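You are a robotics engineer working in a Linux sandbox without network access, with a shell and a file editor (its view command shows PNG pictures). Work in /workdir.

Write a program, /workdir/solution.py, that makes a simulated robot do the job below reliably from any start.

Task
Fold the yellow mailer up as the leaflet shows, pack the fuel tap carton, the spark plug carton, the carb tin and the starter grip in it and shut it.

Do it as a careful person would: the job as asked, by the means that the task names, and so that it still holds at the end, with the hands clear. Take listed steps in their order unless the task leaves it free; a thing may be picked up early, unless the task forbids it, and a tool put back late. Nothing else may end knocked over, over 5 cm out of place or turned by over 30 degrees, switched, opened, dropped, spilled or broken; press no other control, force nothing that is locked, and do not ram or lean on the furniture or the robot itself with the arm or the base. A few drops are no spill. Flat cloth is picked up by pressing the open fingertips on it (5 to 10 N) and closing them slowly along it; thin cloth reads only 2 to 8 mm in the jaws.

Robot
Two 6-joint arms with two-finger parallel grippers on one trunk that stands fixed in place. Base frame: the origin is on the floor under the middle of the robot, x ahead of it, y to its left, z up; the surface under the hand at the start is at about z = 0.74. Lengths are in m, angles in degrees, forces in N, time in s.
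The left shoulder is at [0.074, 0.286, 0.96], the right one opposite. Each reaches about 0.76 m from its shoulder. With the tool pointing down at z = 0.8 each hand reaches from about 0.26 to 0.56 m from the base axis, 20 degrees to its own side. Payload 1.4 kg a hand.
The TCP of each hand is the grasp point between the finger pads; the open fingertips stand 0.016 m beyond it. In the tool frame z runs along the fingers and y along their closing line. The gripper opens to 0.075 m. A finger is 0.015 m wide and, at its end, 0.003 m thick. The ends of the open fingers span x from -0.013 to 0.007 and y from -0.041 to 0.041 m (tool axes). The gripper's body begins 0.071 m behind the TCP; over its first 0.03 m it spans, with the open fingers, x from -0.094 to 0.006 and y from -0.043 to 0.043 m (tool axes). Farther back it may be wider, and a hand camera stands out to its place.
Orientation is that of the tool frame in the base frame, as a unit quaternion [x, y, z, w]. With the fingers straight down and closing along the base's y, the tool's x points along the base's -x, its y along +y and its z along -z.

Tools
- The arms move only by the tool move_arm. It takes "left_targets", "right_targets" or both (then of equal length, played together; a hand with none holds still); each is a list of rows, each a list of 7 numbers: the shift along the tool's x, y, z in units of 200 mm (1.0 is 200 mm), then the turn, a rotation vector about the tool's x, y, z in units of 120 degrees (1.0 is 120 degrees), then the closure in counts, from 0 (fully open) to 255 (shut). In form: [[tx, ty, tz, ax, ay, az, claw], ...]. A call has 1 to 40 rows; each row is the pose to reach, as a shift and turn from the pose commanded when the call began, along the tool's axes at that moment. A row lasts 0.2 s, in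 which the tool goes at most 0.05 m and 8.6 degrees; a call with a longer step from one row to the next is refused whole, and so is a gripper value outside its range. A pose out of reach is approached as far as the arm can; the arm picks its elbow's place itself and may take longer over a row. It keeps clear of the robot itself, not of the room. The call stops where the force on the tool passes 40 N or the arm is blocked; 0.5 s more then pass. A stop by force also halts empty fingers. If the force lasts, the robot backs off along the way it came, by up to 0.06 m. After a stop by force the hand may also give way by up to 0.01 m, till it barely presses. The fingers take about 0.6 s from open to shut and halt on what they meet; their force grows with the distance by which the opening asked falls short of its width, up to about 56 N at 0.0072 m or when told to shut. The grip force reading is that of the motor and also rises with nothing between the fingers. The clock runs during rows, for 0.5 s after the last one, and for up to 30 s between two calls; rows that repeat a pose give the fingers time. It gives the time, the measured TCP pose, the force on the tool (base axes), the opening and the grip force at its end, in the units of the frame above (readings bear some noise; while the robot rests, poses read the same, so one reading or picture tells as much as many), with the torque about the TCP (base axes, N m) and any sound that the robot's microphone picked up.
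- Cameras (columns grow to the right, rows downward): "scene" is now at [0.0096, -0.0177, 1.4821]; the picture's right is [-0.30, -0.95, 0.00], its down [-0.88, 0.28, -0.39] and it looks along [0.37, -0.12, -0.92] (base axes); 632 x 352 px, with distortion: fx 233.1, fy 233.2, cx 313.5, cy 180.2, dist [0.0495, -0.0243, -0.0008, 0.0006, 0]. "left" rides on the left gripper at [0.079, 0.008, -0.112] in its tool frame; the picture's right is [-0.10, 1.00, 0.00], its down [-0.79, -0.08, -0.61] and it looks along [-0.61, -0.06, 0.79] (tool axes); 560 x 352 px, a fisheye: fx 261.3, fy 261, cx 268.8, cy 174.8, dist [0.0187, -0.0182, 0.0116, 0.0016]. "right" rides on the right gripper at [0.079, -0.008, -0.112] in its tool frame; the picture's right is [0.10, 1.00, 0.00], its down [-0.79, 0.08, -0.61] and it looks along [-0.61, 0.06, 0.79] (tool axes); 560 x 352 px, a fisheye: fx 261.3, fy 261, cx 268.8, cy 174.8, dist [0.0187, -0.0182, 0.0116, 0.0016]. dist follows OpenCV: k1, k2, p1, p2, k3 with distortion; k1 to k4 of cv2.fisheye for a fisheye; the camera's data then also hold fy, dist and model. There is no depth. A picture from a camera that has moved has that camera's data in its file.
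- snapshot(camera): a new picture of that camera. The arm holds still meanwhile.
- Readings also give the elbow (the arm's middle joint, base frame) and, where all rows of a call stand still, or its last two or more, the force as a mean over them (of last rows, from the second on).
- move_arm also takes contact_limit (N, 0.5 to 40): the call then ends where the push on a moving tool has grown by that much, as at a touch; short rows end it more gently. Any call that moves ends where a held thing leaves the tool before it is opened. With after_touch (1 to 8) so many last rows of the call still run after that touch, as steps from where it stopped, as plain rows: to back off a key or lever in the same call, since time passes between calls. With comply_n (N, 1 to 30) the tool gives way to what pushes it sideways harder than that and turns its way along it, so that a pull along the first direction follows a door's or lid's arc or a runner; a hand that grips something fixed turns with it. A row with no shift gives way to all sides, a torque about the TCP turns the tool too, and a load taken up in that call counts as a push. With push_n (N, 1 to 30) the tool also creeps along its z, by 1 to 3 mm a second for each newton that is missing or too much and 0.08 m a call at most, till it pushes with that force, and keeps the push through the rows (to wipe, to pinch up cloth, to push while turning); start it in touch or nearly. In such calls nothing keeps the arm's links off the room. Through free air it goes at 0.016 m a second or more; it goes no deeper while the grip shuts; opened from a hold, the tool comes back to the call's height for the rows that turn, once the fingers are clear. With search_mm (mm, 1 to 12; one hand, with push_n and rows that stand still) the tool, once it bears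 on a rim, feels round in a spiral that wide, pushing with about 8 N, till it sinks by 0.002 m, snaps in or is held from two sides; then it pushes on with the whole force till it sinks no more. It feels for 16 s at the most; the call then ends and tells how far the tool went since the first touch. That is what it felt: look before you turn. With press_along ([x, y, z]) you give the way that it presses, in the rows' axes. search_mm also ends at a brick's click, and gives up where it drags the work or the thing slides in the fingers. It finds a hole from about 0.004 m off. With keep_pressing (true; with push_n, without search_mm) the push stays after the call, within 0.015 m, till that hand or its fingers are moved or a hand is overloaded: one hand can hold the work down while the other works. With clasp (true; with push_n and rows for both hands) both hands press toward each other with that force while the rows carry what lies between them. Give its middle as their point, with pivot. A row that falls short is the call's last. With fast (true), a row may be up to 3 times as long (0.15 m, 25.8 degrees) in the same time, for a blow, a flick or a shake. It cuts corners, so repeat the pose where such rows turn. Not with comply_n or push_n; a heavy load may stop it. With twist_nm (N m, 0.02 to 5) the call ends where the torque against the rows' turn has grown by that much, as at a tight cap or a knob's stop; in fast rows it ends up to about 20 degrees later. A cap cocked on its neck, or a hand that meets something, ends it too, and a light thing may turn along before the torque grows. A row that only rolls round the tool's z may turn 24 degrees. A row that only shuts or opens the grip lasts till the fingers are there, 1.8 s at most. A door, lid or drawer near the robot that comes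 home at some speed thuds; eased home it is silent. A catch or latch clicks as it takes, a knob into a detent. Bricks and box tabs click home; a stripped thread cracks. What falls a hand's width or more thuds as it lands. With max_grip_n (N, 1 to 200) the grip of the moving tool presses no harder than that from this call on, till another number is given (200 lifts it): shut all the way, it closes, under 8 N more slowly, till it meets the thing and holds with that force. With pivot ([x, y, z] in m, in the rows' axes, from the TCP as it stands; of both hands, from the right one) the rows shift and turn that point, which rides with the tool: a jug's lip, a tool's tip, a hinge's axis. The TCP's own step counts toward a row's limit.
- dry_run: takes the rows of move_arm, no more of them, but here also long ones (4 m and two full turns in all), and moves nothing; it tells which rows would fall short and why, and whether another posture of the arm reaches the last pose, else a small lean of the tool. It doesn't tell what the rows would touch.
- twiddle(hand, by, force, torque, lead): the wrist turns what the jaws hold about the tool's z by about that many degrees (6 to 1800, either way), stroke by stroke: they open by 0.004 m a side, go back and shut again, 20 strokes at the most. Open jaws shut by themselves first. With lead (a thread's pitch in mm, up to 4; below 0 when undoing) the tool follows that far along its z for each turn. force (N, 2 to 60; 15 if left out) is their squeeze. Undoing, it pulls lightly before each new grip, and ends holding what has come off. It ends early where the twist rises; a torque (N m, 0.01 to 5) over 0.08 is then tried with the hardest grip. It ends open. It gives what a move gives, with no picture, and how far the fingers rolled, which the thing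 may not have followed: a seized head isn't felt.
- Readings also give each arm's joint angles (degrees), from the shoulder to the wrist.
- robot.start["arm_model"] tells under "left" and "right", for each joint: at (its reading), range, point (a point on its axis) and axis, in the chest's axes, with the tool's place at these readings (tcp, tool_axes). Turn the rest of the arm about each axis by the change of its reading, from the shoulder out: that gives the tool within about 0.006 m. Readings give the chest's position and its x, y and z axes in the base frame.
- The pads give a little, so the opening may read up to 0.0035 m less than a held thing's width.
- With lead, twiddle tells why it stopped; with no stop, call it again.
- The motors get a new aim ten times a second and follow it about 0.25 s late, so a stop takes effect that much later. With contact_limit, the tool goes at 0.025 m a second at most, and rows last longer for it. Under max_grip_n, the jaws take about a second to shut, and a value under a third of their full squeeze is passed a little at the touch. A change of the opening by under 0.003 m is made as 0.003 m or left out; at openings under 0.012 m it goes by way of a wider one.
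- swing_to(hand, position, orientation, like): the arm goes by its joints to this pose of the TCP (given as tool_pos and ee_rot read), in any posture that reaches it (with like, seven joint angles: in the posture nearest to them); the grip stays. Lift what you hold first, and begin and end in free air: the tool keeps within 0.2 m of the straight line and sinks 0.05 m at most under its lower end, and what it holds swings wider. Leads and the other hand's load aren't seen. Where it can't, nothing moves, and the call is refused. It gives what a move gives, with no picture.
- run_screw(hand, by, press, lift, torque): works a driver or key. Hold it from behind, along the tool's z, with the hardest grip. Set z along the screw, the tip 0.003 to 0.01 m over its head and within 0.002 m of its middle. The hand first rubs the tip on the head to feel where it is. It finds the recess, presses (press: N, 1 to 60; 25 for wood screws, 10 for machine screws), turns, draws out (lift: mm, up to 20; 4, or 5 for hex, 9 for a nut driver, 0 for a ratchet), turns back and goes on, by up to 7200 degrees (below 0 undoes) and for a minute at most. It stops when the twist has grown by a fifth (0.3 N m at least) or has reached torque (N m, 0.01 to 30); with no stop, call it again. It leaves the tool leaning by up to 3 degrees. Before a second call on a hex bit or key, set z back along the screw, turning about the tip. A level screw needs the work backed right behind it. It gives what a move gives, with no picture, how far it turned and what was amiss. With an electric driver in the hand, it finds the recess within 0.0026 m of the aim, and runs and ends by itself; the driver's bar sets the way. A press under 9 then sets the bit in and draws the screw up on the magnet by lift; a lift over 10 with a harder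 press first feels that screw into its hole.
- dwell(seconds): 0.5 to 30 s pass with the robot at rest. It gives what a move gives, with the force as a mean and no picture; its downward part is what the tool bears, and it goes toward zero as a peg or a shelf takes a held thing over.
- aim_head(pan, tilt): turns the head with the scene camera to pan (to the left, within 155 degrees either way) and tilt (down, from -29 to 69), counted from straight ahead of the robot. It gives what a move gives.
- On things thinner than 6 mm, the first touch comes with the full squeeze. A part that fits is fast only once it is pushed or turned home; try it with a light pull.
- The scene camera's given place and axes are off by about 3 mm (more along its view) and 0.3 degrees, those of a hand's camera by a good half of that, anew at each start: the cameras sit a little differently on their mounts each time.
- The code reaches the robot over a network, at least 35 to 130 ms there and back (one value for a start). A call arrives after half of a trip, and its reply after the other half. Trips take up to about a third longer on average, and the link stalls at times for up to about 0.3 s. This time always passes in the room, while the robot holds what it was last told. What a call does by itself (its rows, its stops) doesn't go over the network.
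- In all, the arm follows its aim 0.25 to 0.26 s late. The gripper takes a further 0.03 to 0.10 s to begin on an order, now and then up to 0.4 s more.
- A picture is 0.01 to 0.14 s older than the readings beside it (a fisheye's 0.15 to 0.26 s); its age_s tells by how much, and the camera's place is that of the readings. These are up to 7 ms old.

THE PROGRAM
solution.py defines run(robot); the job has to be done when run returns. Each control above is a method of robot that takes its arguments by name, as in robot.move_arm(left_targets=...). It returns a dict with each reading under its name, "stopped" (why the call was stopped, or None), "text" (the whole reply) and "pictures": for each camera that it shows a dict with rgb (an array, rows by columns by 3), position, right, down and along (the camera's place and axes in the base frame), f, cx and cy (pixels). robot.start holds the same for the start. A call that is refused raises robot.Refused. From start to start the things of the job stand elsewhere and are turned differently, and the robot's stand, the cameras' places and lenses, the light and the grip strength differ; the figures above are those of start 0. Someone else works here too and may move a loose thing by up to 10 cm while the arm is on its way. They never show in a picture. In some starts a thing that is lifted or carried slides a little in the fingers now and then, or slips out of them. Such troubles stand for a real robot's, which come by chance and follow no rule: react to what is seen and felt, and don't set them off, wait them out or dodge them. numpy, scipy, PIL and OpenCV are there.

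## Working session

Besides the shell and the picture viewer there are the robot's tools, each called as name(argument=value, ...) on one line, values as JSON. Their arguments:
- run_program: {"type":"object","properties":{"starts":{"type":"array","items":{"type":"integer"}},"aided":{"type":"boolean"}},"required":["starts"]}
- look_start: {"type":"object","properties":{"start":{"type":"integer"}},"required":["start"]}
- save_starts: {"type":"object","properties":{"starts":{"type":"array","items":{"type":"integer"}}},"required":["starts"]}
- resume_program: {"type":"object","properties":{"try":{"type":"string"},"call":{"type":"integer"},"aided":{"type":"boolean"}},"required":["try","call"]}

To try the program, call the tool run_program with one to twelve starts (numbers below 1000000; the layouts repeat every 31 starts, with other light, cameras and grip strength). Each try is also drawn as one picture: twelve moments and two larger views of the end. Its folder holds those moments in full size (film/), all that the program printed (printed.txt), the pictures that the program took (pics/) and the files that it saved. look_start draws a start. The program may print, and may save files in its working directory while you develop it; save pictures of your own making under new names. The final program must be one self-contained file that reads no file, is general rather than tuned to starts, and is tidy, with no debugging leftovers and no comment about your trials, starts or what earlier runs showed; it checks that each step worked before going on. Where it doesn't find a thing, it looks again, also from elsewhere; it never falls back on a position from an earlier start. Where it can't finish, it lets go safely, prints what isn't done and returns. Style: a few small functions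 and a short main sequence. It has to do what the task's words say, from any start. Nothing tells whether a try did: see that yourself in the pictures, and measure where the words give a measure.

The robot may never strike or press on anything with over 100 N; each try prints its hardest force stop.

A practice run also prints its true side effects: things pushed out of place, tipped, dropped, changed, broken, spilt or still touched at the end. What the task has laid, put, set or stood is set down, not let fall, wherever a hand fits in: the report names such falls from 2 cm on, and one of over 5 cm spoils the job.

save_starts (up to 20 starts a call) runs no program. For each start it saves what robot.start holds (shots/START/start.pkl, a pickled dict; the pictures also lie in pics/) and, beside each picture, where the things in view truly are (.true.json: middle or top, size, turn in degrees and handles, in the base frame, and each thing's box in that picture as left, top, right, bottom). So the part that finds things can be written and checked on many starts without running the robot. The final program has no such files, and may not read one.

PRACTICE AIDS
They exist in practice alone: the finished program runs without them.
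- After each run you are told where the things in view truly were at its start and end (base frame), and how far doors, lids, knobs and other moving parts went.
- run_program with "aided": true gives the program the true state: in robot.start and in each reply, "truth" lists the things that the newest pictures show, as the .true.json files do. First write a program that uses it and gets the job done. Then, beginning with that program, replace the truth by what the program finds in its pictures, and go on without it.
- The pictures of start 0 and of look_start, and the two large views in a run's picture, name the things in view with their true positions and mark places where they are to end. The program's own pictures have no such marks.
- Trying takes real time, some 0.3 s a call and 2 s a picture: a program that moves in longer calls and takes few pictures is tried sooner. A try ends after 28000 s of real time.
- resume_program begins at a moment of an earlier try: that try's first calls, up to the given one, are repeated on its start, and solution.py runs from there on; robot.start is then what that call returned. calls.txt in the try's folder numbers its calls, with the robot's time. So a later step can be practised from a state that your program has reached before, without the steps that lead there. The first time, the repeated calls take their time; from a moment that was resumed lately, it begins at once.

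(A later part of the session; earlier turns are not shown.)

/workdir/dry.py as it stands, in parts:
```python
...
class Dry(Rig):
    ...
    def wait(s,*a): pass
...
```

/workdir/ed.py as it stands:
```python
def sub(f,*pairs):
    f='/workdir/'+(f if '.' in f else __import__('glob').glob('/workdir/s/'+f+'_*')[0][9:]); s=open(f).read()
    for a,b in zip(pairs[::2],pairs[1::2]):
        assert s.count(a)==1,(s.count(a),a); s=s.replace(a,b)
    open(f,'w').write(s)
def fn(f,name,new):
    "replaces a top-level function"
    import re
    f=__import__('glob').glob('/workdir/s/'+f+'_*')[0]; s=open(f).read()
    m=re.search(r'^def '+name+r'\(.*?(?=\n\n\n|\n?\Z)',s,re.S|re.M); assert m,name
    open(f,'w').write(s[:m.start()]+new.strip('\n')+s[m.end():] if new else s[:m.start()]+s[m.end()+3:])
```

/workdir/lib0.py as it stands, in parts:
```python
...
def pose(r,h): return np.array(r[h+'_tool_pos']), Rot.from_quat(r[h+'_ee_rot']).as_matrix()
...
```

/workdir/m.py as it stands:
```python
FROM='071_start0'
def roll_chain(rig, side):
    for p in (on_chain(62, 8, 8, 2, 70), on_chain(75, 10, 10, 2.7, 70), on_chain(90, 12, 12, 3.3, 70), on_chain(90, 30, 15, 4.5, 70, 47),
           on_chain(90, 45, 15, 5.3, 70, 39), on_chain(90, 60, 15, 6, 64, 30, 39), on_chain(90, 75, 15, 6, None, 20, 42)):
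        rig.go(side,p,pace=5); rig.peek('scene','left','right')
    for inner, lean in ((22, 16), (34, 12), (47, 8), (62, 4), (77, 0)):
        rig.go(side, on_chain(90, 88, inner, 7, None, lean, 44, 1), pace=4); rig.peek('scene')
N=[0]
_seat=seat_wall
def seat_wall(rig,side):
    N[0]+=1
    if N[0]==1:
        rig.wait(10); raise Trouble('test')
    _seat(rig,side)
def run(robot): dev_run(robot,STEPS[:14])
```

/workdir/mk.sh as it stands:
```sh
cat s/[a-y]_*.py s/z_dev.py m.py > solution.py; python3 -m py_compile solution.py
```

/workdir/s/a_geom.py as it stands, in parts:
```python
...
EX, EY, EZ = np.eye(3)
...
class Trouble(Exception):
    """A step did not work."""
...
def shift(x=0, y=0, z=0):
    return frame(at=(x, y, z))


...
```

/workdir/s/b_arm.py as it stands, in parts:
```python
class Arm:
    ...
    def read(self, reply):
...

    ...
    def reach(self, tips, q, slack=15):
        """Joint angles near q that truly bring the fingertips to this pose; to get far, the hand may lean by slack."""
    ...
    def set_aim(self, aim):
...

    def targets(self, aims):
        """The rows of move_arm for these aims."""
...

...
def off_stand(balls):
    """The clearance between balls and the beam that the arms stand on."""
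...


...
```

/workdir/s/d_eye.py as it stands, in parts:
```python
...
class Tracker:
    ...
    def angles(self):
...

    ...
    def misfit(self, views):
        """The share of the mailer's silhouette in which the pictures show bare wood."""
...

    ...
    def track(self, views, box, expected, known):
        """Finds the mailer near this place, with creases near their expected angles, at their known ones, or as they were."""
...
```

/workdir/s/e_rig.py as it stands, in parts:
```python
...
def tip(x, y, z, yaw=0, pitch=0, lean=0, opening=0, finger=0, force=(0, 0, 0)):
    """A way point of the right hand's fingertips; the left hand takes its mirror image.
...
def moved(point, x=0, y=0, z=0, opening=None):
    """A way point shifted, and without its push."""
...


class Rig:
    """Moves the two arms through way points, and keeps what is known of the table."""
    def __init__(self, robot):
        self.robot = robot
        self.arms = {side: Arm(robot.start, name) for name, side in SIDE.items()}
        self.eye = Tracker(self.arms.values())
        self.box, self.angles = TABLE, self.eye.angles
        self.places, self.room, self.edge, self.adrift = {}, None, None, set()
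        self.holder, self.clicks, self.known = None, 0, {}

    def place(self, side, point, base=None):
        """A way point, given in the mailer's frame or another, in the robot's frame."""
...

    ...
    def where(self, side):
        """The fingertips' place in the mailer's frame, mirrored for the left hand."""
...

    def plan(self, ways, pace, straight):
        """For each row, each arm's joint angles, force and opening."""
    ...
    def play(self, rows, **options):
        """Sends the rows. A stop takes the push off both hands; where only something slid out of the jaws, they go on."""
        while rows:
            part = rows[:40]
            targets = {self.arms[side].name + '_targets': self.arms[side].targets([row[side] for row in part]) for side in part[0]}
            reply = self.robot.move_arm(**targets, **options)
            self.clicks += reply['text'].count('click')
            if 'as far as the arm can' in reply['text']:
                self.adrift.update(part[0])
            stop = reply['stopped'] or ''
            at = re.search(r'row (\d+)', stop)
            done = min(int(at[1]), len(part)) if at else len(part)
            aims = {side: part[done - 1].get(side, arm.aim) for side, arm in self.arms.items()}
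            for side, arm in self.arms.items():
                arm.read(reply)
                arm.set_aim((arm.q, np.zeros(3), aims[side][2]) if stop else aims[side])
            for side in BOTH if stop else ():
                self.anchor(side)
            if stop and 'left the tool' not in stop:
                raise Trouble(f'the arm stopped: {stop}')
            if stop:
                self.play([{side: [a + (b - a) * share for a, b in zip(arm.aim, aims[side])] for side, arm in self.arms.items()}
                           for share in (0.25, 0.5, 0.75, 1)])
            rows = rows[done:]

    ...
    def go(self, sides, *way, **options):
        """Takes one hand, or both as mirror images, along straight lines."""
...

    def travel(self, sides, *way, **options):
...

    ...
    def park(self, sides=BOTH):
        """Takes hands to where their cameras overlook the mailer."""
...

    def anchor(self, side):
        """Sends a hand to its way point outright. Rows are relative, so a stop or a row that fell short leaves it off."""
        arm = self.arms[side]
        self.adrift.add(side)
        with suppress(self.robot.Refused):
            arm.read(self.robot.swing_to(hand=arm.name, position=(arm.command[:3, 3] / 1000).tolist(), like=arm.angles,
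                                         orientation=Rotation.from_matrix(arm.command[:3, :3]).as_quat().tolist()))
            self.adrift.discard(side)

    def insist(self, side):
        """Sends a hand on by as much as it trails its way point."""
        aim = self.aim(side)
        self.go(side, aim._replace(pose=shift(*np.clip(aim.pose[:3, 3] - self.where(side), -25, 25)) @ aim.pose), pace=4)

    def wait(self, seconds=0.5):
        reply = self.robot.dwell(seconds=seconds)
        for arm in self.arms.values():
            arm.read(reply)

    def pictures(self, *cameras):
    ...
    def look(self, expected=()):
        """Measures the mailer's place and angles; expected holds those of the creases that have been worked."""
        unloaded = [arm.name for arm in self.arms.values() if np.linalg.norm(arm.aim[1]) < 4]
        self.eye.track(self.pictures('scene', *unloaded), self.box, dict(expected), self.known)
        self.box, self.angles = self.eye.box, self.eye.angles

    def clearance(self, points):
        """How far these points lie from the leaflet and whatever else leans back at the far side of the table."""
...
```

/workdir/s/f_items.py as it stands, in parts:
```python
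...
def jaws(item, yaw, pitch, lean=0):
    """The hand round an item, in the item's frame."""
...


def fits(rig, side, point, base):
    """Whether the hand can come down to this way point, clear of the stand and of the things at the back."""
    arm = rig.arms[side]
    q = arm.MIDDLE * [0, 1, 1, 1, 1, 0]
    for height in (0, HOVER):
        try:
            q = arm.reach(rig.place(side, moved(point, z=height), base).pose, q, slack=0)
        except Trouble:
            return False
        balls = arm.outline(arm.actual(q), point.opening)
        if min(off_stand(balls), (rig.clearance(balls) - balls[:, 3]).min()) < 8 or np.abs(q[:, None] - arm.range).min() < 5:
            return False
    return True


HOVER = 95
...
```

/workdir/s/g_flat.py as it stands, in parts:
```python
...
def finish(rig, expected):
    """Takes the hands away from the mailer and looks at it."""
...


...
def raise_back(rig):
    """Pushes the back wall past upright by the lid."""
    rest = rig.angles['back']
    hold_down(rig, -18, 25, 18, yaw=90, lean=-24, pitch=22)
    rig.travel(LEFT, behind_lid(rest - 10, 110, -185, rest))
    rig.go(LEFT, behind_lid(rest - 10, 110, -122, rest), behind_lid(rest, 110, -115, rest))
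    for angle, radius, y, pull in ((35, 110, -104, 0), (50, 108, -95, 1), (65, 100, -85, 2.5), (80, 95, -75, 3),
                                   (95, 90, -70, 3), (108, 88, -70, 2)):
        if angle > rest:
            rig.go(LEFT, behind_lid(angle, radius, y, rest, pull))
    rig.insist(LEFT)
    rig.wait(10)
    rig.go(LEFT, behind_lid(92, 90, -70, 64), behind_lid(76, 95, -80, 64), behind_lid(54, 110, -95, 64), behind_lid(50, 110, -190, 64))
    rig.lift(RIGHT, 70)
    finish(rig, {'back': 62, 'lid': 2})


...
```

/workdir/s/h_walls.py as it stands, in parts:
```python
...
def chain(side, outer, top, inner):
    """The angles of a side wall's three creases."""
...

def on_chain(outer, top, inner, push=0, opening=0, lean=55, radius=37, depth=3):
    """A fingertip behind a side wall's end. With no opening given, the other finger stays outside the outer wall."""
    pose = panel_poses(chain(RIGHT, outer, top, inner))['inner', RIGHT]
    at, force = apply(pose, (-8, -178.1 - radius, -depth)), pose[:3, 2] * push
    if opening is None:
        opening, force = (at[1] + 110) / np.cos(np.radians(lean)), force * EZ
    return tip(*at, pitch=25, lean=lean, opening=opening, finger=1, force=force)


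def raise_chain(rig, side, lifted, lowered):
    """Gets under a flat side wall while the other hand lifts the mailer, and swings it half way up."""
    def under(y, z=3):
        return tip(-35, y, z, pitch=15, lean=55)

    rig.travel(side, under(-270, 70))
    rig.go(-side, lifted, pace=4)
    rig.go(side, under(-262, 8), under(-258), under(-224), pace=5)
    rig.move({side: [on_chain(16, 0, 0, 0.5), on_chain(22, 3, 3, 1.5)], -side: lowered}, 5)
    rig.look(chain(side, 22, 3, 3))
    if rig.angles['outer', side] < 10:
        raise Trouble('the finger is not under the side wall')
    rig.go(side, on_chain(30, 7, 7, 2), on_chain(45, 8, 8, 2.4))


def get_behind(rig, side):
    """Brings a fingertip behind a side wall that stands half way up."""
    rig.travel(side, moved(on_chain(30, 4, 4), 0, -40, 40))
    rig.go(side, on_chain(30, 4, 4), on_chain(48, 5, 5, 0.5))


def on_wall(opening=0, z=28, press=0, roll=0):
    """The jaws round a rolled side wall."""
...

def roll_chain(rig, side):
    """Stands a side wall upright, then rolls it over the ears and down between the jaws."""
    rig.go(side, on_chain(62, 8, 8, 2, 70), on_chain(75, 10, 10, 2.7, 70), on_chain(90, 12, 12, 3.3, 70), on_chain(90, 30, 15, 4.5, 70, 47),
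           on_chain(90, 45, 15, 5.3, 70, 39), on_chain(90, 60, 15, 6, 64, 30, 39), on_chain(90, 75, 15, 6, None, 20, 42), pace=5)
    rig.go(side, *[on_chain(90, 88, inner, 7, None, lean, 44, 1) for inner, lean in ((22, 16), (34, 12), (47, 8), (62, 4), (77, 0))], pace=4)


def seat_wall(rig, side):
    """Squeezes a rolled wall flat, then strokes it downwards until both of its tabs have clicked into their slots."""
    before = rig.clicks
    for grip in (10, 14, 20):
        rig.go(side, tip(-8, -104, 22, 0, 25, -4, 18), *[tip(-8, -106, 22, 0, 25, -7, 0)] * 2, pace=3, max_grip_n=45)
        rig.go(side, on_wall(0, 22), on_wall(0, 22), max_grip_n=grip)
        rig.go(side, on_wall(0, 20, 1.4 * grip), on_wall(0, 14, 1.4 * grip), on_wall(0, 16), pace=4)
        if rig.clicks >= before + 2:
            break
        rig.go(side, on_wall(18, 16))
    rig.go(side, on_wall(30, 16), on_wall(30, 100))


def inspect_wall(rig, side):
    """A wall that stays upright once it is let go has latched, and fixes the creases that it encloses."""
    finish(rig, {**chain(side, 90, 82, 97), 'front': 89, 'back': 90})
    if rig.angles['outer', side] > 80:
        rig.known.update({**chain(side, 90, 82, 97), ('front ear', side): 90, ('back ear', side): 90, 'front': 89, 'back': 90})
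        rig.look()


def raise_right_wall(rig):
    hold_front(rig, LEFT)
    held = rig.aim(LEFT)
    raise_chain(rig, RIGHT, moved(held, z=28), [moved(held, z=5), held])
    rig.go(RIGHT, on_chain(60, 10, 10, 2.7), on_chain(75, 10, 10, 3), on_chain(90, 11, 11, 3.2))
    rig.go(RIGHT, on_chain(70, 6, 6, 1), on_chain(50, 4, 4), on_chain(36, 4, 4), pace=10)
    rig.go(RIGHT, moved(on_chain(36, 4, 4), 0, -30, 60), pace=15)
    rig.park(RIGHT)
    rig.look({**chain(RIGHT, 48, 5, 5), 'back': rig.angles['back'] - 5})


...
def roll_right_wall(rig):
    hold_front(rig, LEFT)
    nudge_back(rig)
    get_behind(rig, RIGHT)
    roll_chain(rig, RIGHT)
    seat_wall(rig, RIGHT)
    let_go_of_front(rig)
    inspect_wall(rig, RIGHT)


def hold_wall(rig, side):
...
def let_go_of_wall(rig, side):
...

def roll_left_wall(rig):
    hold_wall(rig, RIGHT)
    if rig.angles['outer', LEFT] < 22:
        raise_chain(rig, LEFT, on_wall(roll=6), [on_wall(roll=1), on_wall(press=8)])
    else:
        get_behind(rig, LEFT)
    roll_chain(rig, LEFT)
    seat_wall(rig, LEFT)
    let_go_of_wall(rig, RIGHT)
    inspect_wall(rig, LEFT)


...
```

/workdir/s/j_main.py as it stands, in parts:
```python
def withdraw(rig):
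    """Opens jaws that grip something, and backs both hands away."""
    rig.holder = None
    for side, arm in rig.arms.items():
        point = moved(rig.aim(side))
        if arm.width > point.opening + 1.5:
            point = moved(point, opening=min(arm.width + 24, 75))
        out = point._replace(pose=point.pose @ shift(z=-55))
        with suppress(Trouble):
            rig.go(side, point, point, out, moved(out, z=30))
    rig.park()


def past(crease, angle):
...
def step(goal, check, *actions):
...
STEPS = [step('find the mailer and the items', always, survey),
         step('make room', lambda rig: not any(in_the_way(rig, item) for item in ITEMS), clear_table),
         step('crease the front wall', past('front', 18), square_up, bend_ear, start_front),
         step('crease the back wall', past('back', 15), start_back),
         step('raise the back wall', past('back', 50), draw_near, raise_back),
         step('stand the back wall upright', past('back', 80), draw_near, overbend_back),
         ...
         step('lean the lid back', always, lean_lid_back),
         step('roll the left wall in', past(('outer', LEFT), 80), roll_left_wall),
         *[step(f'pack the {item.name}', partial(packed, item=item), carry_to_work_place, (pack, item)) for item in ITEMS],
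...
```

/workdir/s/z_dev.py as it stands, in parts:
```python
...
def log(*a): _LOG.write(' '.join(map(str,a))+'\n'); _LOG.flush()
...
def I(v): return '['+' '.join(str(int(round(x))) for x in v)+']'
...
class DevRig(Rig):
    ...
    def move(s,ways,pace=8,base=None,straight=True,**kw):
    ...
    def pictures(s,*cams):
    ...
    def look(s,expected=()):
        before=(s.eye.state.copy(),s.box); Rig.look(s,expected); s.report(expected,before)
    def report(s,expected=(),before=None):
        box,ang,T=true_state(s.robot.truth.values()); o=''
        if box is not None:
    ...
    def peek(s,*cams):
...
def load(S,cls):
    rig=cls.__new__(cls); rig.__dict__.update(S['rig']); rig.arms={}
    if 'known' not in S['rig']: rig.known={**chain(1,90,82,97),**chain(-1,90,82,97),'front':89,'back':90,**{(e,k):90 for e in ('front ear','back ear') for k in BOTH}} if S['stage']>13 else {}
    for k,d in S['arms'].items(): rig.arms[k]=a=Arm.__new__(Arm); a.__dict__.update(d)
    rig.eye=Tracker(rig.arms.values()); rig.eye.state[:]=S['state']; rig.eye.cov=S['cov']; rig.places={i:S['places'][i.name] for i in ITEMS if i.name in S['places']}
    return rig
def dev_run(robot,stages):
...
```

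View /workdir/v/a.png

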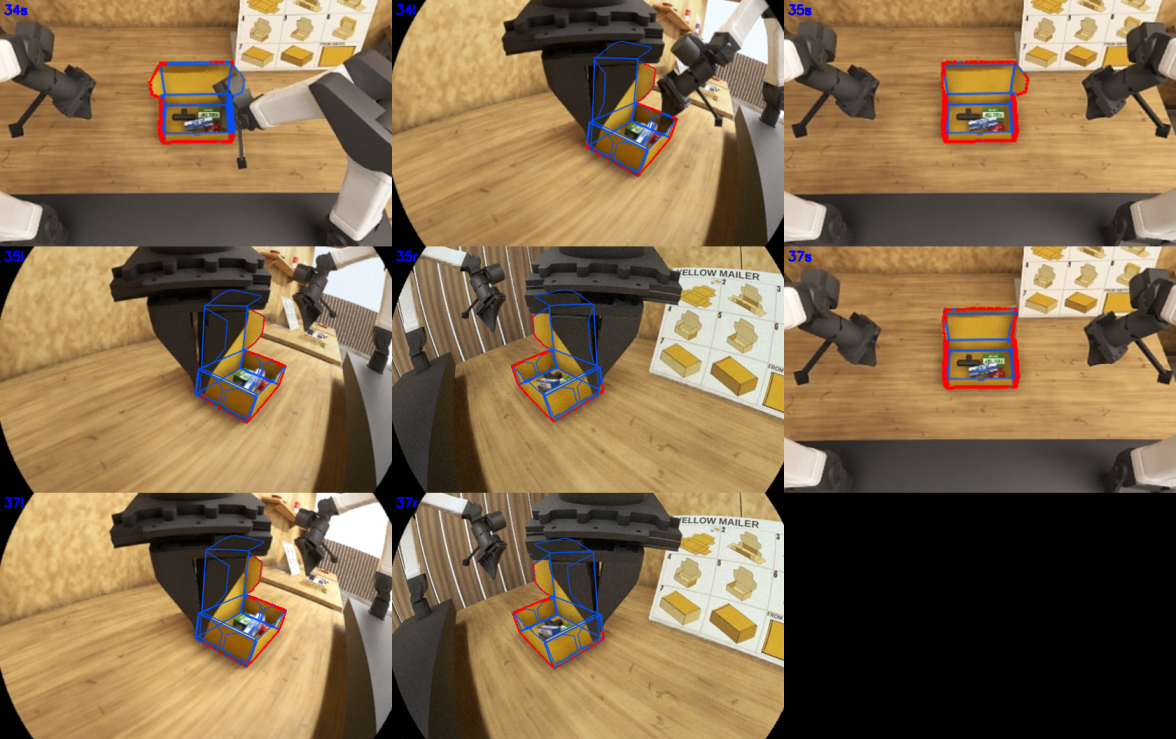

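```bash
cd /workdir; grep -l dry_run *.py src/* runs/*/solution.py | head -5; grep -h -m3 -i 'dry' runs/*/calls.txt | head -3 | cut -c1-300; cat dry.py; grep -h -i -m2 'fall short\|would fall\|all rows\|reach' $(grep -l dry_run runs/*/solution.py | sed 's/solution.py/log.txt/') 2>/dev/null| head -5 | cut -c1-400
```

```text
runs/006_start20/solution.py
runs/006_start23/solution.py
runs/012_start20/solution.py
runs/021_start20/solution.py
4 5.0 s dry_run
8 9.8 s dry_run
12 15.7 s dry_run
"dry.py RUN STATE_STAGE FROM TO [v] [code=..]: plays the stages without the robot and prints clearances"
import sys,pickle,glob,os
os.makedirs('/tmp/dry',exist_ok=True)
src=''.join(open(f).read() for f in sorted(glob.glob('s/*.py'))+['m.py'])
chk=open('chk.py').read(); chk=chk[chk.index('def hand'):chk.index('st=pickle')]
SS=[(d.split('/')[1],[s for s in pickle.load(open(d,'rb')) if s['stage']==int(sys.argv[2])]) for d in sorted(glob.glob(f'runs/{sys.argv[1]}*/st.pkl'))]
os.chdir('/tmp/dry'); exec(src+chk); del print
V='v' in sys.argv
class Fake:
    n=0
    def __getattr__(s,k): return lambda **kw:{}
class Dry(Rig):
    robot=Fake()
    def wait(s,*a): pass
    def look(s,e=()): s.angles.update(dict(e))
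    def peek(s,*a): pass
    def play(s,rows,**kw):
        worst={}; near=np.array([999.,999,999,999])
        for i,row in enumerate(rows):
            if i%2 and i<len(rows)-1: continue
            O=[a.outline(a.actual(row.get(k,a.aim)[0]),row.get(k,a.aim)[2]) for k,a in s.arms.items()]; B=np.vstack(O)
            near=np.minimum(near,(apart(*O),off_stand(B),(s.clearance(B)-B[:,3]).min(),min(np.abs(row[k][0][:,None]-s.arms[k].range).min() for k in row)))
            for side,(q,f,op) in row.items() if V else ():
                P,kind=hand(op,6); P=apply(inv(s.box)@s.arms[side].actual(q)[0],P)
                B=s.arms[side].outline(s.arms[side].actual(q),op)[32:]; C=apply(inv(s.box),B[:,:3])
                for n,pose in panel_poses(s.angles).items():
                    d=pdist(apply(inv(pose),P),PANELS[n][3]); d2=(pdist(apply(inv(pose),C),PANELS[n][3])-B[:,3]).min()
                    v=(d.min(),kind[d.argmin()][0]) if d.min()<d2 else (d2,'w')
                    key='LR'[side<0]+':'+sh(n)
                    if v[0]<worst.get(key,(99,))[0]: worst[key]=(*v,i)
        for side,aim in rows[-1].items(): s.arms[side].set_aim(aim); s.arms[side].q=aim[0]; s.arms[side].width=max(aim[2],20)
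        s.near=np.minimum(s.near,near)
        w=[f'{k}={v[0]:.0f}{v[1]}@{v[2]}' for k,v in sorted(worst.items(),key=lambda t:t[1][0]) if v[0]<(5 if v[1]=='f' else 12)]
        if V and (w or near.min()<8): print(' ',*['LR'[k<0]+I(s.where(k)) for k in rows[-1]],len(rows),f'near{I(near)}' if near.min()<8 else '',*w)
def holds(*a): return True
def sight(rig,side,item): return rig.places[item]
for name,S in SS:
    if not S: continue
    rig=load(S[0],Dry); print('####',name,I(place_of(rig.box)))
    for a in sys.argv[5:]:
        if '=' in a: exec(a)
    for i,(goal,_,acts) in list(enumerate(STEPS))[int(sys.argv[3]):int(sys.argv[4])]:
        rig.near=np.full(4,999.)
        if V: print('==',i,goal)
        try: [f(rig,*a) for f,*a in acts]
        except Trouble as e: print(' ',i,goal,'TROUBLE',e); rig.holder=None; rig.park()
        if (rig.near<(15,15,15,4)).any(): print(' ',i,goal,'arms,stand,leaflet,limit',I(rig.near))
{'stopped': None, 'text': 'every row is in reach', 'every row is in reach': '', 'truth': [{'name': 'yellow mailer', 'centre': [0.411, -0.061, 0.741], 'size': [0.216, 0.133, 0.003], 'yaw': -89.0, 'tilt': 0, 'foot_top_z': [0.74, 0.743]}, {'name': 'fuel tap carton', 'centre': [0.423, -0.414, 0.751], 'size': [0.066, 0.042, 0.022], 'yaw': -45.0, 'tilt': 0, 'foot_top_z': [0.74, 0.762]}, {'name': 'yellow
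{'stopped': None, 'text': 'left hand would fall short: row 1 (row 1: joint 4 at its end (1 is at the shoulder); short by 0.076 m and 59.0 degrees; another posture of the arm reaches the last pose)', 'left hand would fall short': 'row 1 (row 1: joint 4 at its end (1 is at the shoulder); short by 0.076 m and 59.0 degrees; another posture of the arm reaches the last pose)', 'truth': [{'name': 'yellow
{'stopped': None, 'text': 'every row is in reach', 'every row is in reach': '', 'truth': [{'name': 'yellow mailer', 'centre': [0.356, -0.013, 0.741], 'size': [0.216, 0.133, 0.003], 'yaw': -94.0, 'tilt': 0, 'foot_top_z': [0.74, 0.743]}, {'name': 'fuel tap carton', 'centre': [0.324, -0.366, 0.751], 'size': [0.066, 0.042, 0.022], 'yaw': 76.0, 'tilt': 0, 'foot_top_z': [0.74, 0.762]}, {'name': 'yellow 
right hand would fall short: row 1 (row 1: joint 4 at its end (1 is at the shoulder); short by 0.174 m and 0.0 degrees; no clear posture reaches the last pose from here)
left hand would fall short: row 7 (row 7: the arm would meet the other arm; short by 0.026 m and 0.0 degrees; no clear posture reaches the last pose from here; it does with the tool turned by [-15.0, 0.0, -1.0] degrees about the base axes)
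```

```bash
cd /workdir; grep -h 'as far as' runs/*/log.txt | sed 's/[0-9]\+\.[0-9]*/N/g; s/.*can: //' | sort | uniq -c | sort -rn | head -20 | cut -c1-220
```

```text
     16 row 1 (row 1: the arm would meet the robot's body; short by N m and N degrees)"]
      5 row 11 (row 11: the arm would meet the robot's body; short by N m and N degrees)
      3 row 27 (row 27: the arm would meet the robot's body; short by N m and N degrees)
      3 row 2 (row 2: the arm would meet the robot's body; short by N m and N degrees)
      3 row 1 (row 1: the arm would meet the robot's body; short by N m and N degrees)
      2 row 4 (row 4: the arm would meet the robot's body; short by N m and N degrees)
      2 row 12 (row 12: the arm would meet the robot's body; short by N m and N degrees)
      1 row 9 (row 9: the arm would meet the robot's body; short by N m and N degrees)
      1 row 7 (row 7: the arm would meet the other arm; short by N m and N degrees)
      1 row 4 (row 4: the arm would meet the other arm; short by N m and N degrees)']
      1 row 30 (row 30: the arm would meet the robot's body; short by N m and N degrees)
      1 row 3 (row 3: the arm would meet the robot's body; short by N m and N degrees)
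      1 row 3 (row 3: the arm would meet the other arm; short by N m and N degrees)']
      1 row 28 (row 28: the arm would meet the other arm; short by N m and N degrees)
      1 row 23 (row 23: the arm would meet the robot's body; short by N m and N degrees)
      1 row 2 (row 2: the arm would meet the other arm; short by N m and N degrees)']
      1 row 17 (row 17: the arm would meet the robot's body; short by N m and N degrees)
      1 row 13 (row 13: the arm would meet the robot's body; short by N m and N degrees)
      1 row 13 (row 13: the arm would meet the other arm; short by N m and N degrees)']
      1 row 1 (row 1: the arm would meet the other arm; short by N m and N degrees)']
```

```bash
cd /workdir; python3 - <<'E'
from ed import *
sub('e','''        self.holder, self.clicks, self.known = None, 0, {}
''','''        self.holder, self.load, self.clicks = None, None, 0
        self.known, self.worked = {}, set()

    def call(self, control, **arguments):
        reply = getattr(self.robot, control)(**arguments)
        self.clicks += reply['text'].count('click')
        for arm in self.arms.values():
            arm.read(reply)
        return reply
''','''            reply = self.robot.move_arm(**targets, **options)
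            self.clicks += reply['text'].count('click')
            if 'as far as the arm can' in reply['text']:
                self.adrift.update(part[0])
            stop = reply['stopped'] or ''
''','''            reply = self.call('move_arm', **targets, **options)
            stop = reply['stopped'] or ('out of reach' if 'as far as the arm can' in reply['text'] else '')
''','''                arm.read(reply)
                arm.set_aim(''','''                arm.set_aim(''',
'''            arm.read(self.robot.swing_to(hand=arm.name, position=(arm.command[:3, 3] / 1000).tolist(), like=arm.angles,
                                         orientation=Rotation.from_matrix(arm.command[:3, :3]).as_quat().tolist()))
''','''            self.call('swing_to', hand=arm.name, position=(arm.command[:3, 3] / 1000).tolist(), like=arm.angles,
                      orientation=Rotation.from_matrix(arm.command[:3, :3]).as_quat().tolist())
''','''        reply = self.robot.dwell(seconds=seconds)
        for arm in self.arms.values():
            arm.read(reply)
''','''        self.call('dwell', seconds=seconds)
''','''    def insist(self, side):
        """Sends a hand on by as much as it trails its way point."""
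        aim = self.aim(side)
        self.go(side, aim._replace(pose=shift(*np.clip(aim.pose[:3, 3] - self.where(side), -25, 25)) @ aim.pose), pace=4)
''','''    def follow(self, side, *way, gain=1):
        """Takes a hand through way points, sending it on each time by as much as it has trailed them."""
        lead = np.zeros(3)
        for point in way:
            self.go(side, point._replace(pose=shift(*lead) @ point.pose), pace=5)
            lead = np.clip(lead + gain * (point.pose[:3, 3] - self.where(side)), -25, 25)

    def can_go(self, side, *way, base):
        """Whether the robot itself finds these way points within reach."""
        arm = self.arms[side]
        aims = [row[side] for row in self.plan({side: [self.place(side, point, base) for point in way]}, 20, False)]
        return 'fall short' not in self.robot.dry_run(**{arm.name + '_targets': arm.targets(aims[::-1][::len(aims) // 40 + 1][::-1])})['text']
''','''        self.eye.track(self.pictures('scene', *unloaded), self.box, dict(expected), self.known)
        self.box, self.angles = self.eye.box, self.eye.angles
''','''        views = self.pictures('scene', *unloaded)
        self.worked.update(expected)
        self.eye.track(views, self.box, dict(expected), self.known)
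        self.box, self.angles = self.eye.box, self.eye.angles
        if self.eye.misfit(views) > 0.17:
            raise Trouble('the mailer does not look as it should')

    def look_afresh(self):
        self.look({name: self.angles[name] for name in self.worked if name not in self.known})
''')
sub('g','''    rig.insist(LEFT)
''','''    rig.follow(LEFT, *[rig.aim(LEFT)] * 2)
''')
sub('f','''        if min(off_stand(balls), (rig.clearance(balls) - balls[:, 3]).min()) < 8 or np.abs(q[:, None] - arm.range).min() < 5:
            return False
    return True
''','''        room = min(room, off_stand(balls))
        if min(room, (rig.clearance(balls) - balls[:, 3]).min()) < 8 or np.abs(q[:, None] - arm.range).min() < 5:
            return False
    return room > 30 or rig.can_go(side, moved(point, z=HOVER), point, base=base)
''','''    q = arm.MIDDLE * [0, 1, 1, 1, 1, 0]
    for height in (0, HOVER):''','''    q, room = arm.MIDDLE * [0, 1, 1, 1, 1, 0], np.inf
    for height in (0, HOVER / 2, HOVER):''')
sub('j','''            rig.look()
''','''            with suppress(Trouble):
                rig.look_afresh()
''','''         step('roll the left wall in',''','''         step('raise the left wall', past(('outer', LEFT), 30), raise_left_wall),
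         step('roll the left wall in',''')
fn('h','raise_chain','''
def raise_chain(rig, side, lifted, lowered):
    """Gets under a flat side wall while the other hand lifts the mailer, swings it upright and lets it spring back."""
    def under(y, z=3):
        return tip(-35, y, z, pitch=15, lean=55)

    rig.travel(side, under(-270, 70))
    rig.go(-side, lifted, pace=4)
    rig.go(side, under(-262, 8), under(-258), under(-224), pace=5)
    rig.move({side: [on_chain(16, 0, 0, 0.5), on_chain(22, 3, 3, 1.5)], -side: lowered}, 5)
    rig.look(chain(side, 22, 3, 3))
    if rig.angles['outer', side] < 10:
        raise Trouble('the finger is not under the side wall')
    rig.go(side, *[on_chain(angle, bend, bend, push)
                   for angle, bend, push in ((30, 7, 2), (45, 9, 2.4), (60, 10, 2.7), (75, 10, 3), (90, 11, 3.2))])
    rig.go(side, on_chain(70, 6, 6, 1), on_chain(50, 4, 4), on_chain(36, 4, 4), moved(on_chain(36, 4, 4), 0, -30, 60), pace=10)
    rig.park(side)
''')
fn('h','get_behind','')
fn('h','roll_chain','''
def roll_chain(rig, side):
    """Stands a raised side wall upright, then rolls it over the ears and down between the jaws."""
    rig.travel(side, moved(on_chain(32, 4, 4), 0, -40, 40))
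    rig.go(side, on_chain(32, 4, 4), on_chain(48, 5, 5, 0.5), on_chain(62, 8, 8, 1.5, 70), on_chain(75, 10, 10, 2.5, 70))
    rig.follow(side, on_chain(90, 12, 12, 3.3, 70), on_chain(90, 30, 15, 4.3, 70, 47), on_chain(90, 45, 15, 5, 70, 39),
               on_chain(90, 60, 15, 5, 64, 30, 39), on_chain(90, 75, 15, 5, None, 20, 42), on_chain(90, 88, 15, 5.5, None, 17, 44),
               *[on_chain(90, 88, inner, 6, None, lean, 44, 1) for inner, lean in ((22, 16), (34, 12), (47, 8), (62, 4), (77, 0))], gain=0.7)
''')
sub('h','''        rig.go(side, on_wall(0, 22), on_wall(0, 22), max_grip_n=grip)
''','''        if rig.arms[side].width > 16:
            raise Trouble('the side wall has jammed')
        rig.go(side, on_wall(0, 22), on_wall(0, 22), max_grip_n=grip)
''','''    rig.go(RIGHT, on_chain(60, 10, 10, 2.7), on_chain(75, 10, 10, 3), on_chain(90, 11, 11, 3.2))
    rig.go(RIGHT, on_chain(70, 6, 6, 1), on_chain(50, 4, 4), on_chain(36, 4, 4), pace=10)
    rig.go(RIGHT, moved(on_chain(36, 4, 4), 0, -30, 60), pace=15)
    rig.park(RIGHT)
''','','''    get_behind(rig, RIGHT)
''','','''def roll_left_wall(rig):
    hold_wall(rig, RIGHT)
    if rig.angles['outer', LEFT] < 22:
        raise_chain(rig, LEFT, on_wall(roll=6), [on_wall(roll=1), on_wall(press=8)])
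    else:
        get_behind(rig, LEFT)
''','''def raise_left_wall(rig):
    hold_wall(rig, RIGHT)
    raise_chain(rig, LEFT, on_wall(roll=6), [on_wall(roll=1), on_wall(press=8)])
    let_go_of_wall(rig, RIGHT)
    finish(rig, chain(LEFT, 48, 5, 5))


def roll_left_wall(rig):
    hold_wall(rig, RIGHT)
''')
sub('z','''    for k,d in S['arms'].items(): rig.arms''','''    if 'worked' not in S['rig']:
        rig.worked={n for n,a in rig.angles.items() if a>10}; rig.load=None
        if S['stage']>13: S['stage']+=1
    for k,d in S['arms'].items(): rig.arms''',
"before=(s.eye.state.copy(),s.box); Rig.look(s,expected); s.report(expected,before)","""before=(s.eye.state.copy(),s.box)
        try: Rig.look(s,expected)
        finally: s.report(expected,before)""")
E
cat > m.py <<'E'
FROM='071_start0'
def follow(self, side, *way, gain=1):
        lead = np.zeros(3)
        for point in way:
            self.go(side, point._replace(pose=shift(*lead) @ point.pose), pace=5)
            log('true err',I(self.where(side)-point.pose[:3,3]),'lead',I(lead))
            lead = np.clip(lead + gain * (point.pose[:3, 3] - self.where(side)), -25, 25)
            self.peek('scene','right')
Rig.follow=follow
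N=[0]
_seat=seat_wall
def seat_wall(rig,side):
    N[0]+=1
    if N[0]==1:
        rig.wait(10); raise Trouble('test')
    _seat(rig,side)
def run(robot): dev_run(robot,STEPS[:15])
E
sh mk.sh; cat > lp.sh <<'E'
# lp.sh RUN [max]: the whole log in compact form
tr -s ' ' < $(ls -d /workdir/runs/$1*|tail -1)/log.txt | grep -v "${3:-zzzz}" | sed 's/^ \. //; s/ e \[/e[/; s/; the commanded pose is now the measured one//; s/ tilt0//; s/peek c[0-9]* /P /' | tr '\n' '|' | cut -c1-${2:-6000}; echo
E
```

```text
(no output)
```

resume_program(try="071_start0", call=345, aided=true)

```text
start 0: the program ran to its end; ended at 1013 s after 198 calls; force stops 0; side effects: none; picture: runs/076_start0/film.png
truly, at the start (base frame, m): yellow mailer middle [0.275, -0.074, 0.741], turned -75.0 degrees; fuel tap carton middle [0.272, -0.419, 0.751], turned -132.0 degrees; yellow mailer inside top [0.279, -0.073, 0.743], turned -75.0 degrees; spark plug carton middle [0.213, 0.213, 0.751], turned -33.0 degrees; carb tin middle [0.365, -0.356, 0.749], turned -113.0 degrees; starter grip middle [0.441, 0.219, 0.749], turned 50.0 degrees; yellow mailer left outer wall middle [0.239, 0.062, 0.741], turned to 0.0 degrees (shut 90.0, open 0.0); yellow mailer right wall top middle [0.319, -0.243, 0.741], turned to 0.0 degrees (shut 90.0, open 0.0); yellow mailer right outer wall middle [0.31, -0.209, 0.741], turned to 0.0 degrees (shut 90.0, open 0.0); yellow mailer right inner wall middle [0.328, -0.276, 0.741], turned to 0.0 degrees (shut 90.0, open 0.0); yellow mailer left wall top middle [0.23, 0.095, 0.741], turned to 0.0 degrees (shut 90.0, open 0.0); yellow mailer left back ear middle [0.334, 0.081, 0.741], turned to 0.0 degrees (shut 90.0, open 0.0); yellow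 mailer left inner wall middle [0.222, 0.129, 0.741], turned to 0.0 degrees (shut 90.0, open 0.0); yellow mailer right front ear middle [0.215, -0.229, 0.741], turned to -0.0 degrees (shut 90.0, open 0.0); yellow mailer right back ear middle [0.403, -0.18, 0.741], turned to 0.0 degrees (shut 90.0, open 0.0); yellow mailer left front ear middle [0.147, 0.032, 0.741], turned to -0.0 degrees (shut 90.0, open 0.0)
truly, at the end (base frame, m): yellow mailer middle [0.441, 0.036, 0.741], turned -90.0 degrees; fuel tap carton middle [0.272, -0.419, 0.751], turned -132.0 degrees; yellow mailer inside top [0.445, 0.036, 0.743], turned -90.0 degrees; spark plug carton middle [0.447, 0.452, 0.751], turned -50.0 degrees; carb tin middle [0.445, -0.456, 0.749], turned -114.0 degrees; starter grip middle [0.334, 0.452, 0.749], turned 0.0 degrees; yellow mailer right wall top middle [0.44, -0.069, 0.805], turned to 79.8 degrees (shut 90.0, open 0.0); yellow mailer left wall top middle [0.442, 0.142, 0.805], turned to 80.0 degrees (shut 90.0, open 0.0); yellow mailer right outer wall middle [0.44, -0.072, 0.773], turned to 89.6 degrees (shut 90.0, open 0.0); yellow mailer right lid wing middle [0.52, -0.085, 0.87], turned to 0.8 degrees (shut 90.0, open 0.0); yellow mailer left outer wall middle [0.442, 0.145, 0.773], turned to 89.6 degrees (shut 90.0, open 0.0); yellow mailer right inner wall middle [0.441, -0.065, 0.775], turned to 99.4 degrees (shut 90.0, open 0.0); yellow mailer left lid wing middle [0.519, 0.156, 0.871], turned to 7.5 degrees (shut 90.0, open 0.0); yellow mailer left inner wall middle [0.442, 0.138, 0.775], turned to 99.2 degrees (shut 90.0, open 0.0); yellow mailer front wall middle [0.374, 0.037, 0.773], turned to 89.4 degrees (shut 90.0, open 0.0); yellow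 mailer lid middle [0.521, 0.036, 0.868], turned to -9.3 degrees (shut 90.0, open 0.0)
truly, parts that move: yellow mailer left outer wall turns from 90 (shut) to 0 (open) degrees: 0 at the start, 0 to 90.6 on the way, 89.6 at the end; yellow mailer right wall top turns from 90 (shut) to 0 (open) degrees: 0 at the start, 0 to 80.5 on the way, 79.8 at the end; yellow mailer right outer wall turns from 90 (shut) to 0 (open) degrees: 0 at the start, 0 to 90.4 on the way, 89.6 at the end; yellow mailer right inner wall turns from 90 (shut) to 0 (open) degrees: 0 at the start, 0 to 100.3 on the way, 99.4 at the end; yellow mailer left wall top turns from 90 (shut) to 0 (open) degrees: 0 at the start, -0.1 to 99.1 on the way, 80 at the end; yellow mailer left back ear turns from 90 (shut) to 0 (open) degrees: 0 at the start, 0 to 96.5 on the way, 90 at the end; yellow mailer left inner wall turns from 90 (shut) to 0 (open) degrees: 0 at the start, 0 to 104.9 on the way, 99.2 at the end; yellow mailer right front ear turns from 90 (shut) to 0 (open) degrees: -0 at the start, -0 to 90 on the way, 89.7 at the end
```

```bash
cd /workdir; sh lp.sh 076 6000 '^ \. '
```

```text
resume dt 0.0| look0 c354 [441 44 1] err[1 0 0] mis0.03 tuck=-1 LFe=92/100 LBe=103 Lo=19/19 Lt=9/10 Li=3/9| look1 c363 [441 44 1] err[1 0 1] mis0.06 LFe=92/100 LBe=104/96 Lo=45/44 Lt=-1/1 Li=-4/1|== 13 raise the left wall c364 t809|true err [-3 2 0] lead [0 0 0]| P box[-1 1 -1] Lt=16 Li=13 Lo=91|true err [-3 1 -3] lead [2 -2 0]| P box[-1 1 -1] Lt=36|true err [-4 0 -3] lead [5 -3 2]| P box[-1 1 -1] Lt=50|true err [-4 -5 -6] lead [7 -2 5]| P box[-1 1 -1] Lt=68|true err [-3 -9 -3] lead [10 1 9]| P box[-1 1 -1] Lt=81 Li=10|true err [-3 -4 -3] lead [12 8 11]| P box[-1 1 -1] Lt=96 Li=9|true err [-3 -2 -1] lead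 [14 11 13]| P box[-1 1 -1] Li=12 Lt=98|true err [-2 -2 3] lead [16 12 14]| P box[-1 1 -1] Li=20 LFe=99|true err [0 -2 4] lead [17 14 12]| P box[-1 0 -1] Li=32 Lt=99 LFe=96 LBe=94|true err [1 -1 5] lead [17 15 9]| P box[-1 -1 -1] Li=47 LFe=94|true err [3 1 7] lead [16 15 6]| P box[-1 -1 -1] Li=60 LFe=93| SAY test| TEXT 414 stopped in row 12 (left hand): the held thing left the tool| look2 c424 [441 44 1] err[2 1 0] mis0.04 LFe=78/93 LBe=116/92 Lo=48/52 Lt=63/58 Li=36/34|true err [-6 4 -2] lead [0 0 0]| P box[-1 1 0] Lo=70|true err [-7 -1 -8] lead [4 -3 2]| P box[-1 1 0] Lo=68|true err [-8 -2 -8] lead [9 -2 7]| P box[-1 1 0] Lt=63|true err [-7 -6 -8] lead [14 0 13]| P box[-1 1 0] Li=36 Lt=67 Lo=72|true err [-5 -11 -3] lead [19 4 18]| P box[-1 1 0] Lo=81|true err [-2 -5 1] lead [23 12 21]| P box[-1 1 0] Lt=70 Lo=88|true err [0 -2 0] lead [24 15 20]| P box[-1 1 0] Li=40 Lt=74 Lo=90|true err [1 -2 2] lead [24 17 20]| P box[-1 1 0] Li=42 Lt=80|true err [3 -1 3] lead [23 18 19]| P box[-1 0 0] Li=48 Lt=87|true err [4 1 7] lead [21 19 16]| P box[0 -3 0] Li=50 Lt=94 LFe=90|true err [7 3 10] lead [18 18 11]| P box[0 -4 -1] Li=60 Lt=99| SAY the side wall has jammed| look3 c480 [443 41 0] err[2 0 1] mis0.05 LFe=77/89 LBe=120/89 Lo=49/52 Lt=45/59 Li=60/39|true err [-6 4 -3] lead [0 0 0]| P box[-2 2 -1] Lo=71|true err [-6 0 -9] lead [4 -3 2]| P box[-2 2 -1] Lo=69|true err [-7 -2 -9] lead [8 -3 8]| P box[-2 2 -1] Lt=60 Lo=67|true err [-7 -7 -7] lead [13 -1 15]| P box[-2 2 -1] Li=40 Lt=64 Lo=71|true err [-6 -11 -3] lead [19 4 20]| P box[-2 2 -1] Lo=81|true err [-1 -6 0] lead [23 11 22]| P box[-2 2 -1] Li=43 Lt=66 Lo=87|true err [0 -3 1] lead [23 15 22]| P box[-2 2 -1] Li=45 Lt=70 Lo=89|true err [1 -2 2] lead [23 17 21]| P box[-2 1 -1] Li=47 Lt=75 Lo=90|true err [2 -1 5] lead [23 19 19]|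 P box[-1 0 -1] Li=52 Lt=82|true err [4 1 7] lead [21 19 16]| P box[-1 -1 -1] Li=56 Lt=88|true err [5 1 9] lead [19 19 11]| P box[-1 -2 -1] Li=64 Lt=96| TEXT 530 heard: click, click| look4 c538 [446 39 0] err[2 2 0] mis0.05 front=86/89 back=90 LFe=76/90 LBe=120 Lo=85/90 Lt=76/80 Li=115/99| look5 c542 [445 38 -1] err[1 1 0] mis0.04 LBe=90|== 14 roll the left wall in c543 t1013|
```

```bash
cd /workdir; grep -B6 -A3 'jammed\|click' runs/076_start0/log.txt | cut -c1-100 | tr -s ' ' | tr '\n' '|'; echo; sh lp.sh 073 3500
```

```text
true err [4 1 7] lead [21 19 16]| peek c468 box[0 -3 0] tilt0 Li=50 Lt=94 LFe=90| . 469 L [10 -80 34] e [-11 -15 -1] w 23|true err [7 3 10] lead [18 18 11]| peek c472 box[0 -4 -1] tilt0 Li=60 Lt=99| . 473 L [-8 -106 22] e [7 8 11] w 19| SAY the side wall has jammed| . 474 L [-31 -100 101] e [0 -2 -3] w 43| . 475 R [-31 -105 108] e [-2 -1 -4] w 33| look3 c480 [443 41 0] err[2 0 1] mis0.05 LFe=77/89 LBe=120/89 Lo=49/52 Lt=45/59 Li=60/39|--|true err [4 1 7] lead [21 19 16]| peek c524 box[-1 -1 -1] tilt0 Li=56 Lt=88| . 525 L [11 -80 34] e [-14 -18 -2] w 23|true err [5 1 9] lead [19 19 11]| peek c528 box[-1 -2 -1] tilt0 Li=64 Lt=96| . 529 L [-8 -106 22] e [7 4 12] w 13| TEXT 530 heard: click, click| . 530 L [-8 -105 22] e [8 0 9] w 9| . 531 L [-8 -105 16] e [8 0 15] w 9| . 532 L [-8 -105 100] e [-2 -1 -3] w 30|
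resume dt 0.0|312 R [74 -135 122]e[1 -2 -1] w 0|314 R [100 -190 122]e[0 0 1] w 0|316 R [-8 -93 113]e[-4 2 -1] w 0|317 R [-8 -84 62]e[-8 -7 -11] w 55|318 R [-8 -99 23]e[-8 1 -1] w 24|319 R [-8 -106 22]e[-5 2 2] w 10| P box[0 2 1] RFe=90 Ri=108 Ro=90 Rt=72 RBe=90 back=88|323 R [-8 -105 22]e[-3 0 1] w 9| P box[0 2 1]| TEXT 327 heard: click, click|327 R [-8 -105 14]e[-5 0 0] w 9| P box[0 2 1] Ri=99 Rt=82|331 R [-8 -105 100]e[-2 1 -4] w 30| P box[0 2 1]|335 R [-8 -103 65]e[5 10 -33] w 0| P box[0 1 1] Ri=96 Rt=83 back=84|339 R [-8 -103 145]e[-2 1 -3] w 0| P box[-1 1 0] Rw=-0 back=88 lid=-5|== 11 x c343 t728|
```

```bash
cd /workdir; python3 - <<'E'
from ed import *
sub('h','force * EZ\n','(0, 2.5, -push)\n',
'''    rig.follow(side, on_chain(90, 12, 12, 3.3, 70), on_chain(90, 30, 15, 4.3, 70, 47), on_chain(90, 45, 15, 5, 70, 39),
               on_chain(90, 60, 15, 5, 64, 30, 39), on_chain(90, 75, 15, 5, None, 20, 42), on_chain(90, 88, 15, 5.5, None, 17, 44),
               *[on_chain(90, 88, inner, 6, None, lean, 44, 1) for inner, lean in ((22, 16), (34, 12), (47, 8), (62, 4), (77, 0))], gain=0.7)
''','''    rig.follow(side, on_chain(90, 12, 12, 3.3, 70), on_chain(90, 30, 15, 4, 70, 47), on_chain(90, 45, 15, 4, 70, 39),
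               on_chain(90, 60, 15, 4, 64, 30, 39), on_chain(90, 75, 15, 3.5, None, 20, 42), on_chain(90, 88, 15, 3.5, None, 17, 44),
               *[on_chain(90, 88, inner, push, None, lean, 44, 1)
                 for inner, push, lean in ((22, 4, 16), (34, 5, 12), (47, 6, 8), (62, 7, 4), (77, 8, 0))], gain=0.7)
''')
fn('h','seat_wall','''
def seat_wall(rig, side):
    """Squeezes a rolled wall flat, then strokes it downwards until both of its tabs have clicked into their slots."""
    before = rig.clicks
    for grip, lean in ((10, -7), (12, -10), (15, -12), (20, -7)):
        rig.go(side, tip(-8, -104, 20, 0, 25, -4, 22, force=-2 * EZ), *[tip(-8, -106, 21, 0, 25, lean, 0)] * 2, pace=3, max_grip_n=45)
        if rig.arms[side].width < 16:
            rig.go(side, on_wall(0, 22), on_wall(0, 22), max_grip_n=grip)
            rig.go(side, on_wall(0, 20, 1.4 * grip), on_wall(0, 14, 1.4 * grip), on_wall(0, 16), pace=4)
        if rig.clicks >= before + 2:
            break
        rig.go(side, on_wall(24, 20))
    if rig.arms[side].width > 28:
        raise Trouble('the side wall has jammed')
    rig.go(side, on_wall(30, 16), on_wall(30, 100))
''')
E
sh mk.sh
```

```text
(no output)
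```

resume_program(try="071_start0", call=345, aided=true)

```text
start 0: the program ran to its end; ended at 950 s after 141 calls; force stops 0; side effects: none; picture: runs/077_start0/film.png
truly, at the start (base frame, m): yellow mailer middle [0.275, -0.074, 0.741], turned -75.0 degrees; fuel tap carton middle [0.272, -0.419, 0.751], turned -132.0 degrees; yellow mailer inside top [0.279, -0.073, 0.743], turned -75.0 degrees; spark plug carton middle [0.213, 0.213, 0.751], turned -33.0 degrees; carb tin middle [0.365, -0.356, 0.749], turned -113.0 degrees; starter grip middle [0.441, 0.219, 0.749], turned 50.0 degrees; yellow mailer left outer wall middle [0.239, 0.062, 0.741], turned to 0.0 degrees (shut 90.0, open 0.0); yellow mailer right wall top middle [0.319, -0.243, 0.741], turned to 0.0 degrees (shut 90.0, open 0.0); yellow mailer right outer wall middle [0.31, -0.209, 0.741], turned to 0.0 degrees (shut 90.0, open 0.0); yellow mailer right inner wall middle [0.328, -0.276, 0.741], turned to 0.0 degrees (shut 90.0, open 0.0); yellow mailer left wall top middle [0.23, 0.095, 0.741], turned to 0.0 degrees (shut 90.0, open 0.0); yellow mailer left back ear middle [0.334, 0.081, 0.741], turned to 0.0 degrees (shut 90.0, open 0.0); yellow mailer left inner wall middle [0.222, 0.129, 0.741], turned to 0.0 degrees (shut 90.0, open 0.0); yellow mailer right front ear middle [0.215, -0.229, 0.741], turned to -0.0 degrees (shut 90.0, open 0.0); yellow mailer right back ear middle [0.403, -0.18, 0.741], turned to 0.0 degrees (shut 90.0, open 0.0); yellow mailer left front ear middle [0.147, 0.032, 0.741], turned to -0.0 degrees (shut 90.0, open 0.0)
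truly, at the end (base frame, m): yellow mailer middle [0.439, 0.039, 0.741], turned -89.0 degrees; fuel tap carton middle [0.272, -0.419, 0.751], turned -132.0 degrees; yellow mailer inside top [0.443, 0.039, 0.743], turned -89.0 degrees; spark plug carton middle [0.447, 0.452, 0.751], turned -50.0 degrees; carb tin middle [0.445, -0.456, 0.749], turned -114.0 degrees; starter grip middle [0.334, 0.452, 0.749], turned 0.0 degrees; yellow mailer right wall top middle [0.44, -0.067, 0.805], turned to 80.3 degrees (shut 90.0, open 0.0); yellow mailer left wall top middle [0.438, 0.144, 0.805], turned to 82.6 degrees (shut 90.0, open 0.0); yellow mailer right outer wall middle [0.44, -0.07, 0.773], turned to 89.6 degrees (shut 90.0, open 0.0); yellow mailer left lid wing middle [0.514, 0.16, 0.871], turned to 7.6 degrees (shut 90.0, open 0.0); yellow mailer right lid wing middle [0.519, -0.081, 0.87], turned to 0.8 degrees (shut 90.0, open 0.0); yellow mailer left outer wall middle [0.438, 0.147, 0.773], turned to 89.6 degrees (shut 90.0, open 0.0); yellow mailer right inner wall middle [0.44, -0.063, 0.775], turned to 98.9 degrees (shut 90.0, open 0.0); yellow mailer left inner wall middle [0.438, 0.14, 0.774], turned to 96.7 degrees (shut 90.0, open 0.0); yellow mailer front wall middle [0.372, 0.038, 0.773], turned to 89.5 degrees (shut 90.0, open 0.0); yellow mailer lid middle [0.518, 0.039, 0.868], turned to -9.4 degrees (shut 90.0, open 0.0)
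truly, parts that move: yellow mailer left outer wall turns from 90 (shut) to 0 (open) degrees: 0 at the start, 0 to 90.6 on the way, 89.6 at the end; yellow mailer right wall top turns from 90 (shut) to 0 (open) degrees: 0 at the start, 0 to 80.9 on the way, 80.3 at the end; yellow mailer right outer wall turns from 90 (shut) to 0 (open) degrees: 0 at the start, 0 to 90.4 on the way, 89.6 at the end; yellow mailer right inner wall turns from 90 (shut) to 0 (open) degrees: 0 at the start, 0 to 100.1 on the way, 98.9 at the end; yellow mailer left wall top turns from 90 (shut) to 0 (open) degrees: 0 at the start, -0.1 to 99.2 on the way, 82.6 at the end; yellow mailer left back ear turns from 90 (shut) to 0 (open) degrees: 0 at the start, 0 to 97 on the way, 90.3 at the end; yellow mailer left inner wall turns from 90 (shut) to 0 (open) degrees: 0 at the start, 0 to 107.1 on the way, 96.7 at the end; yellow mailer right front ear turns from 90 (shut) to 0 (open) degrees: -0 at the start, -0 to 90 on the way, 89.7 at the end
```

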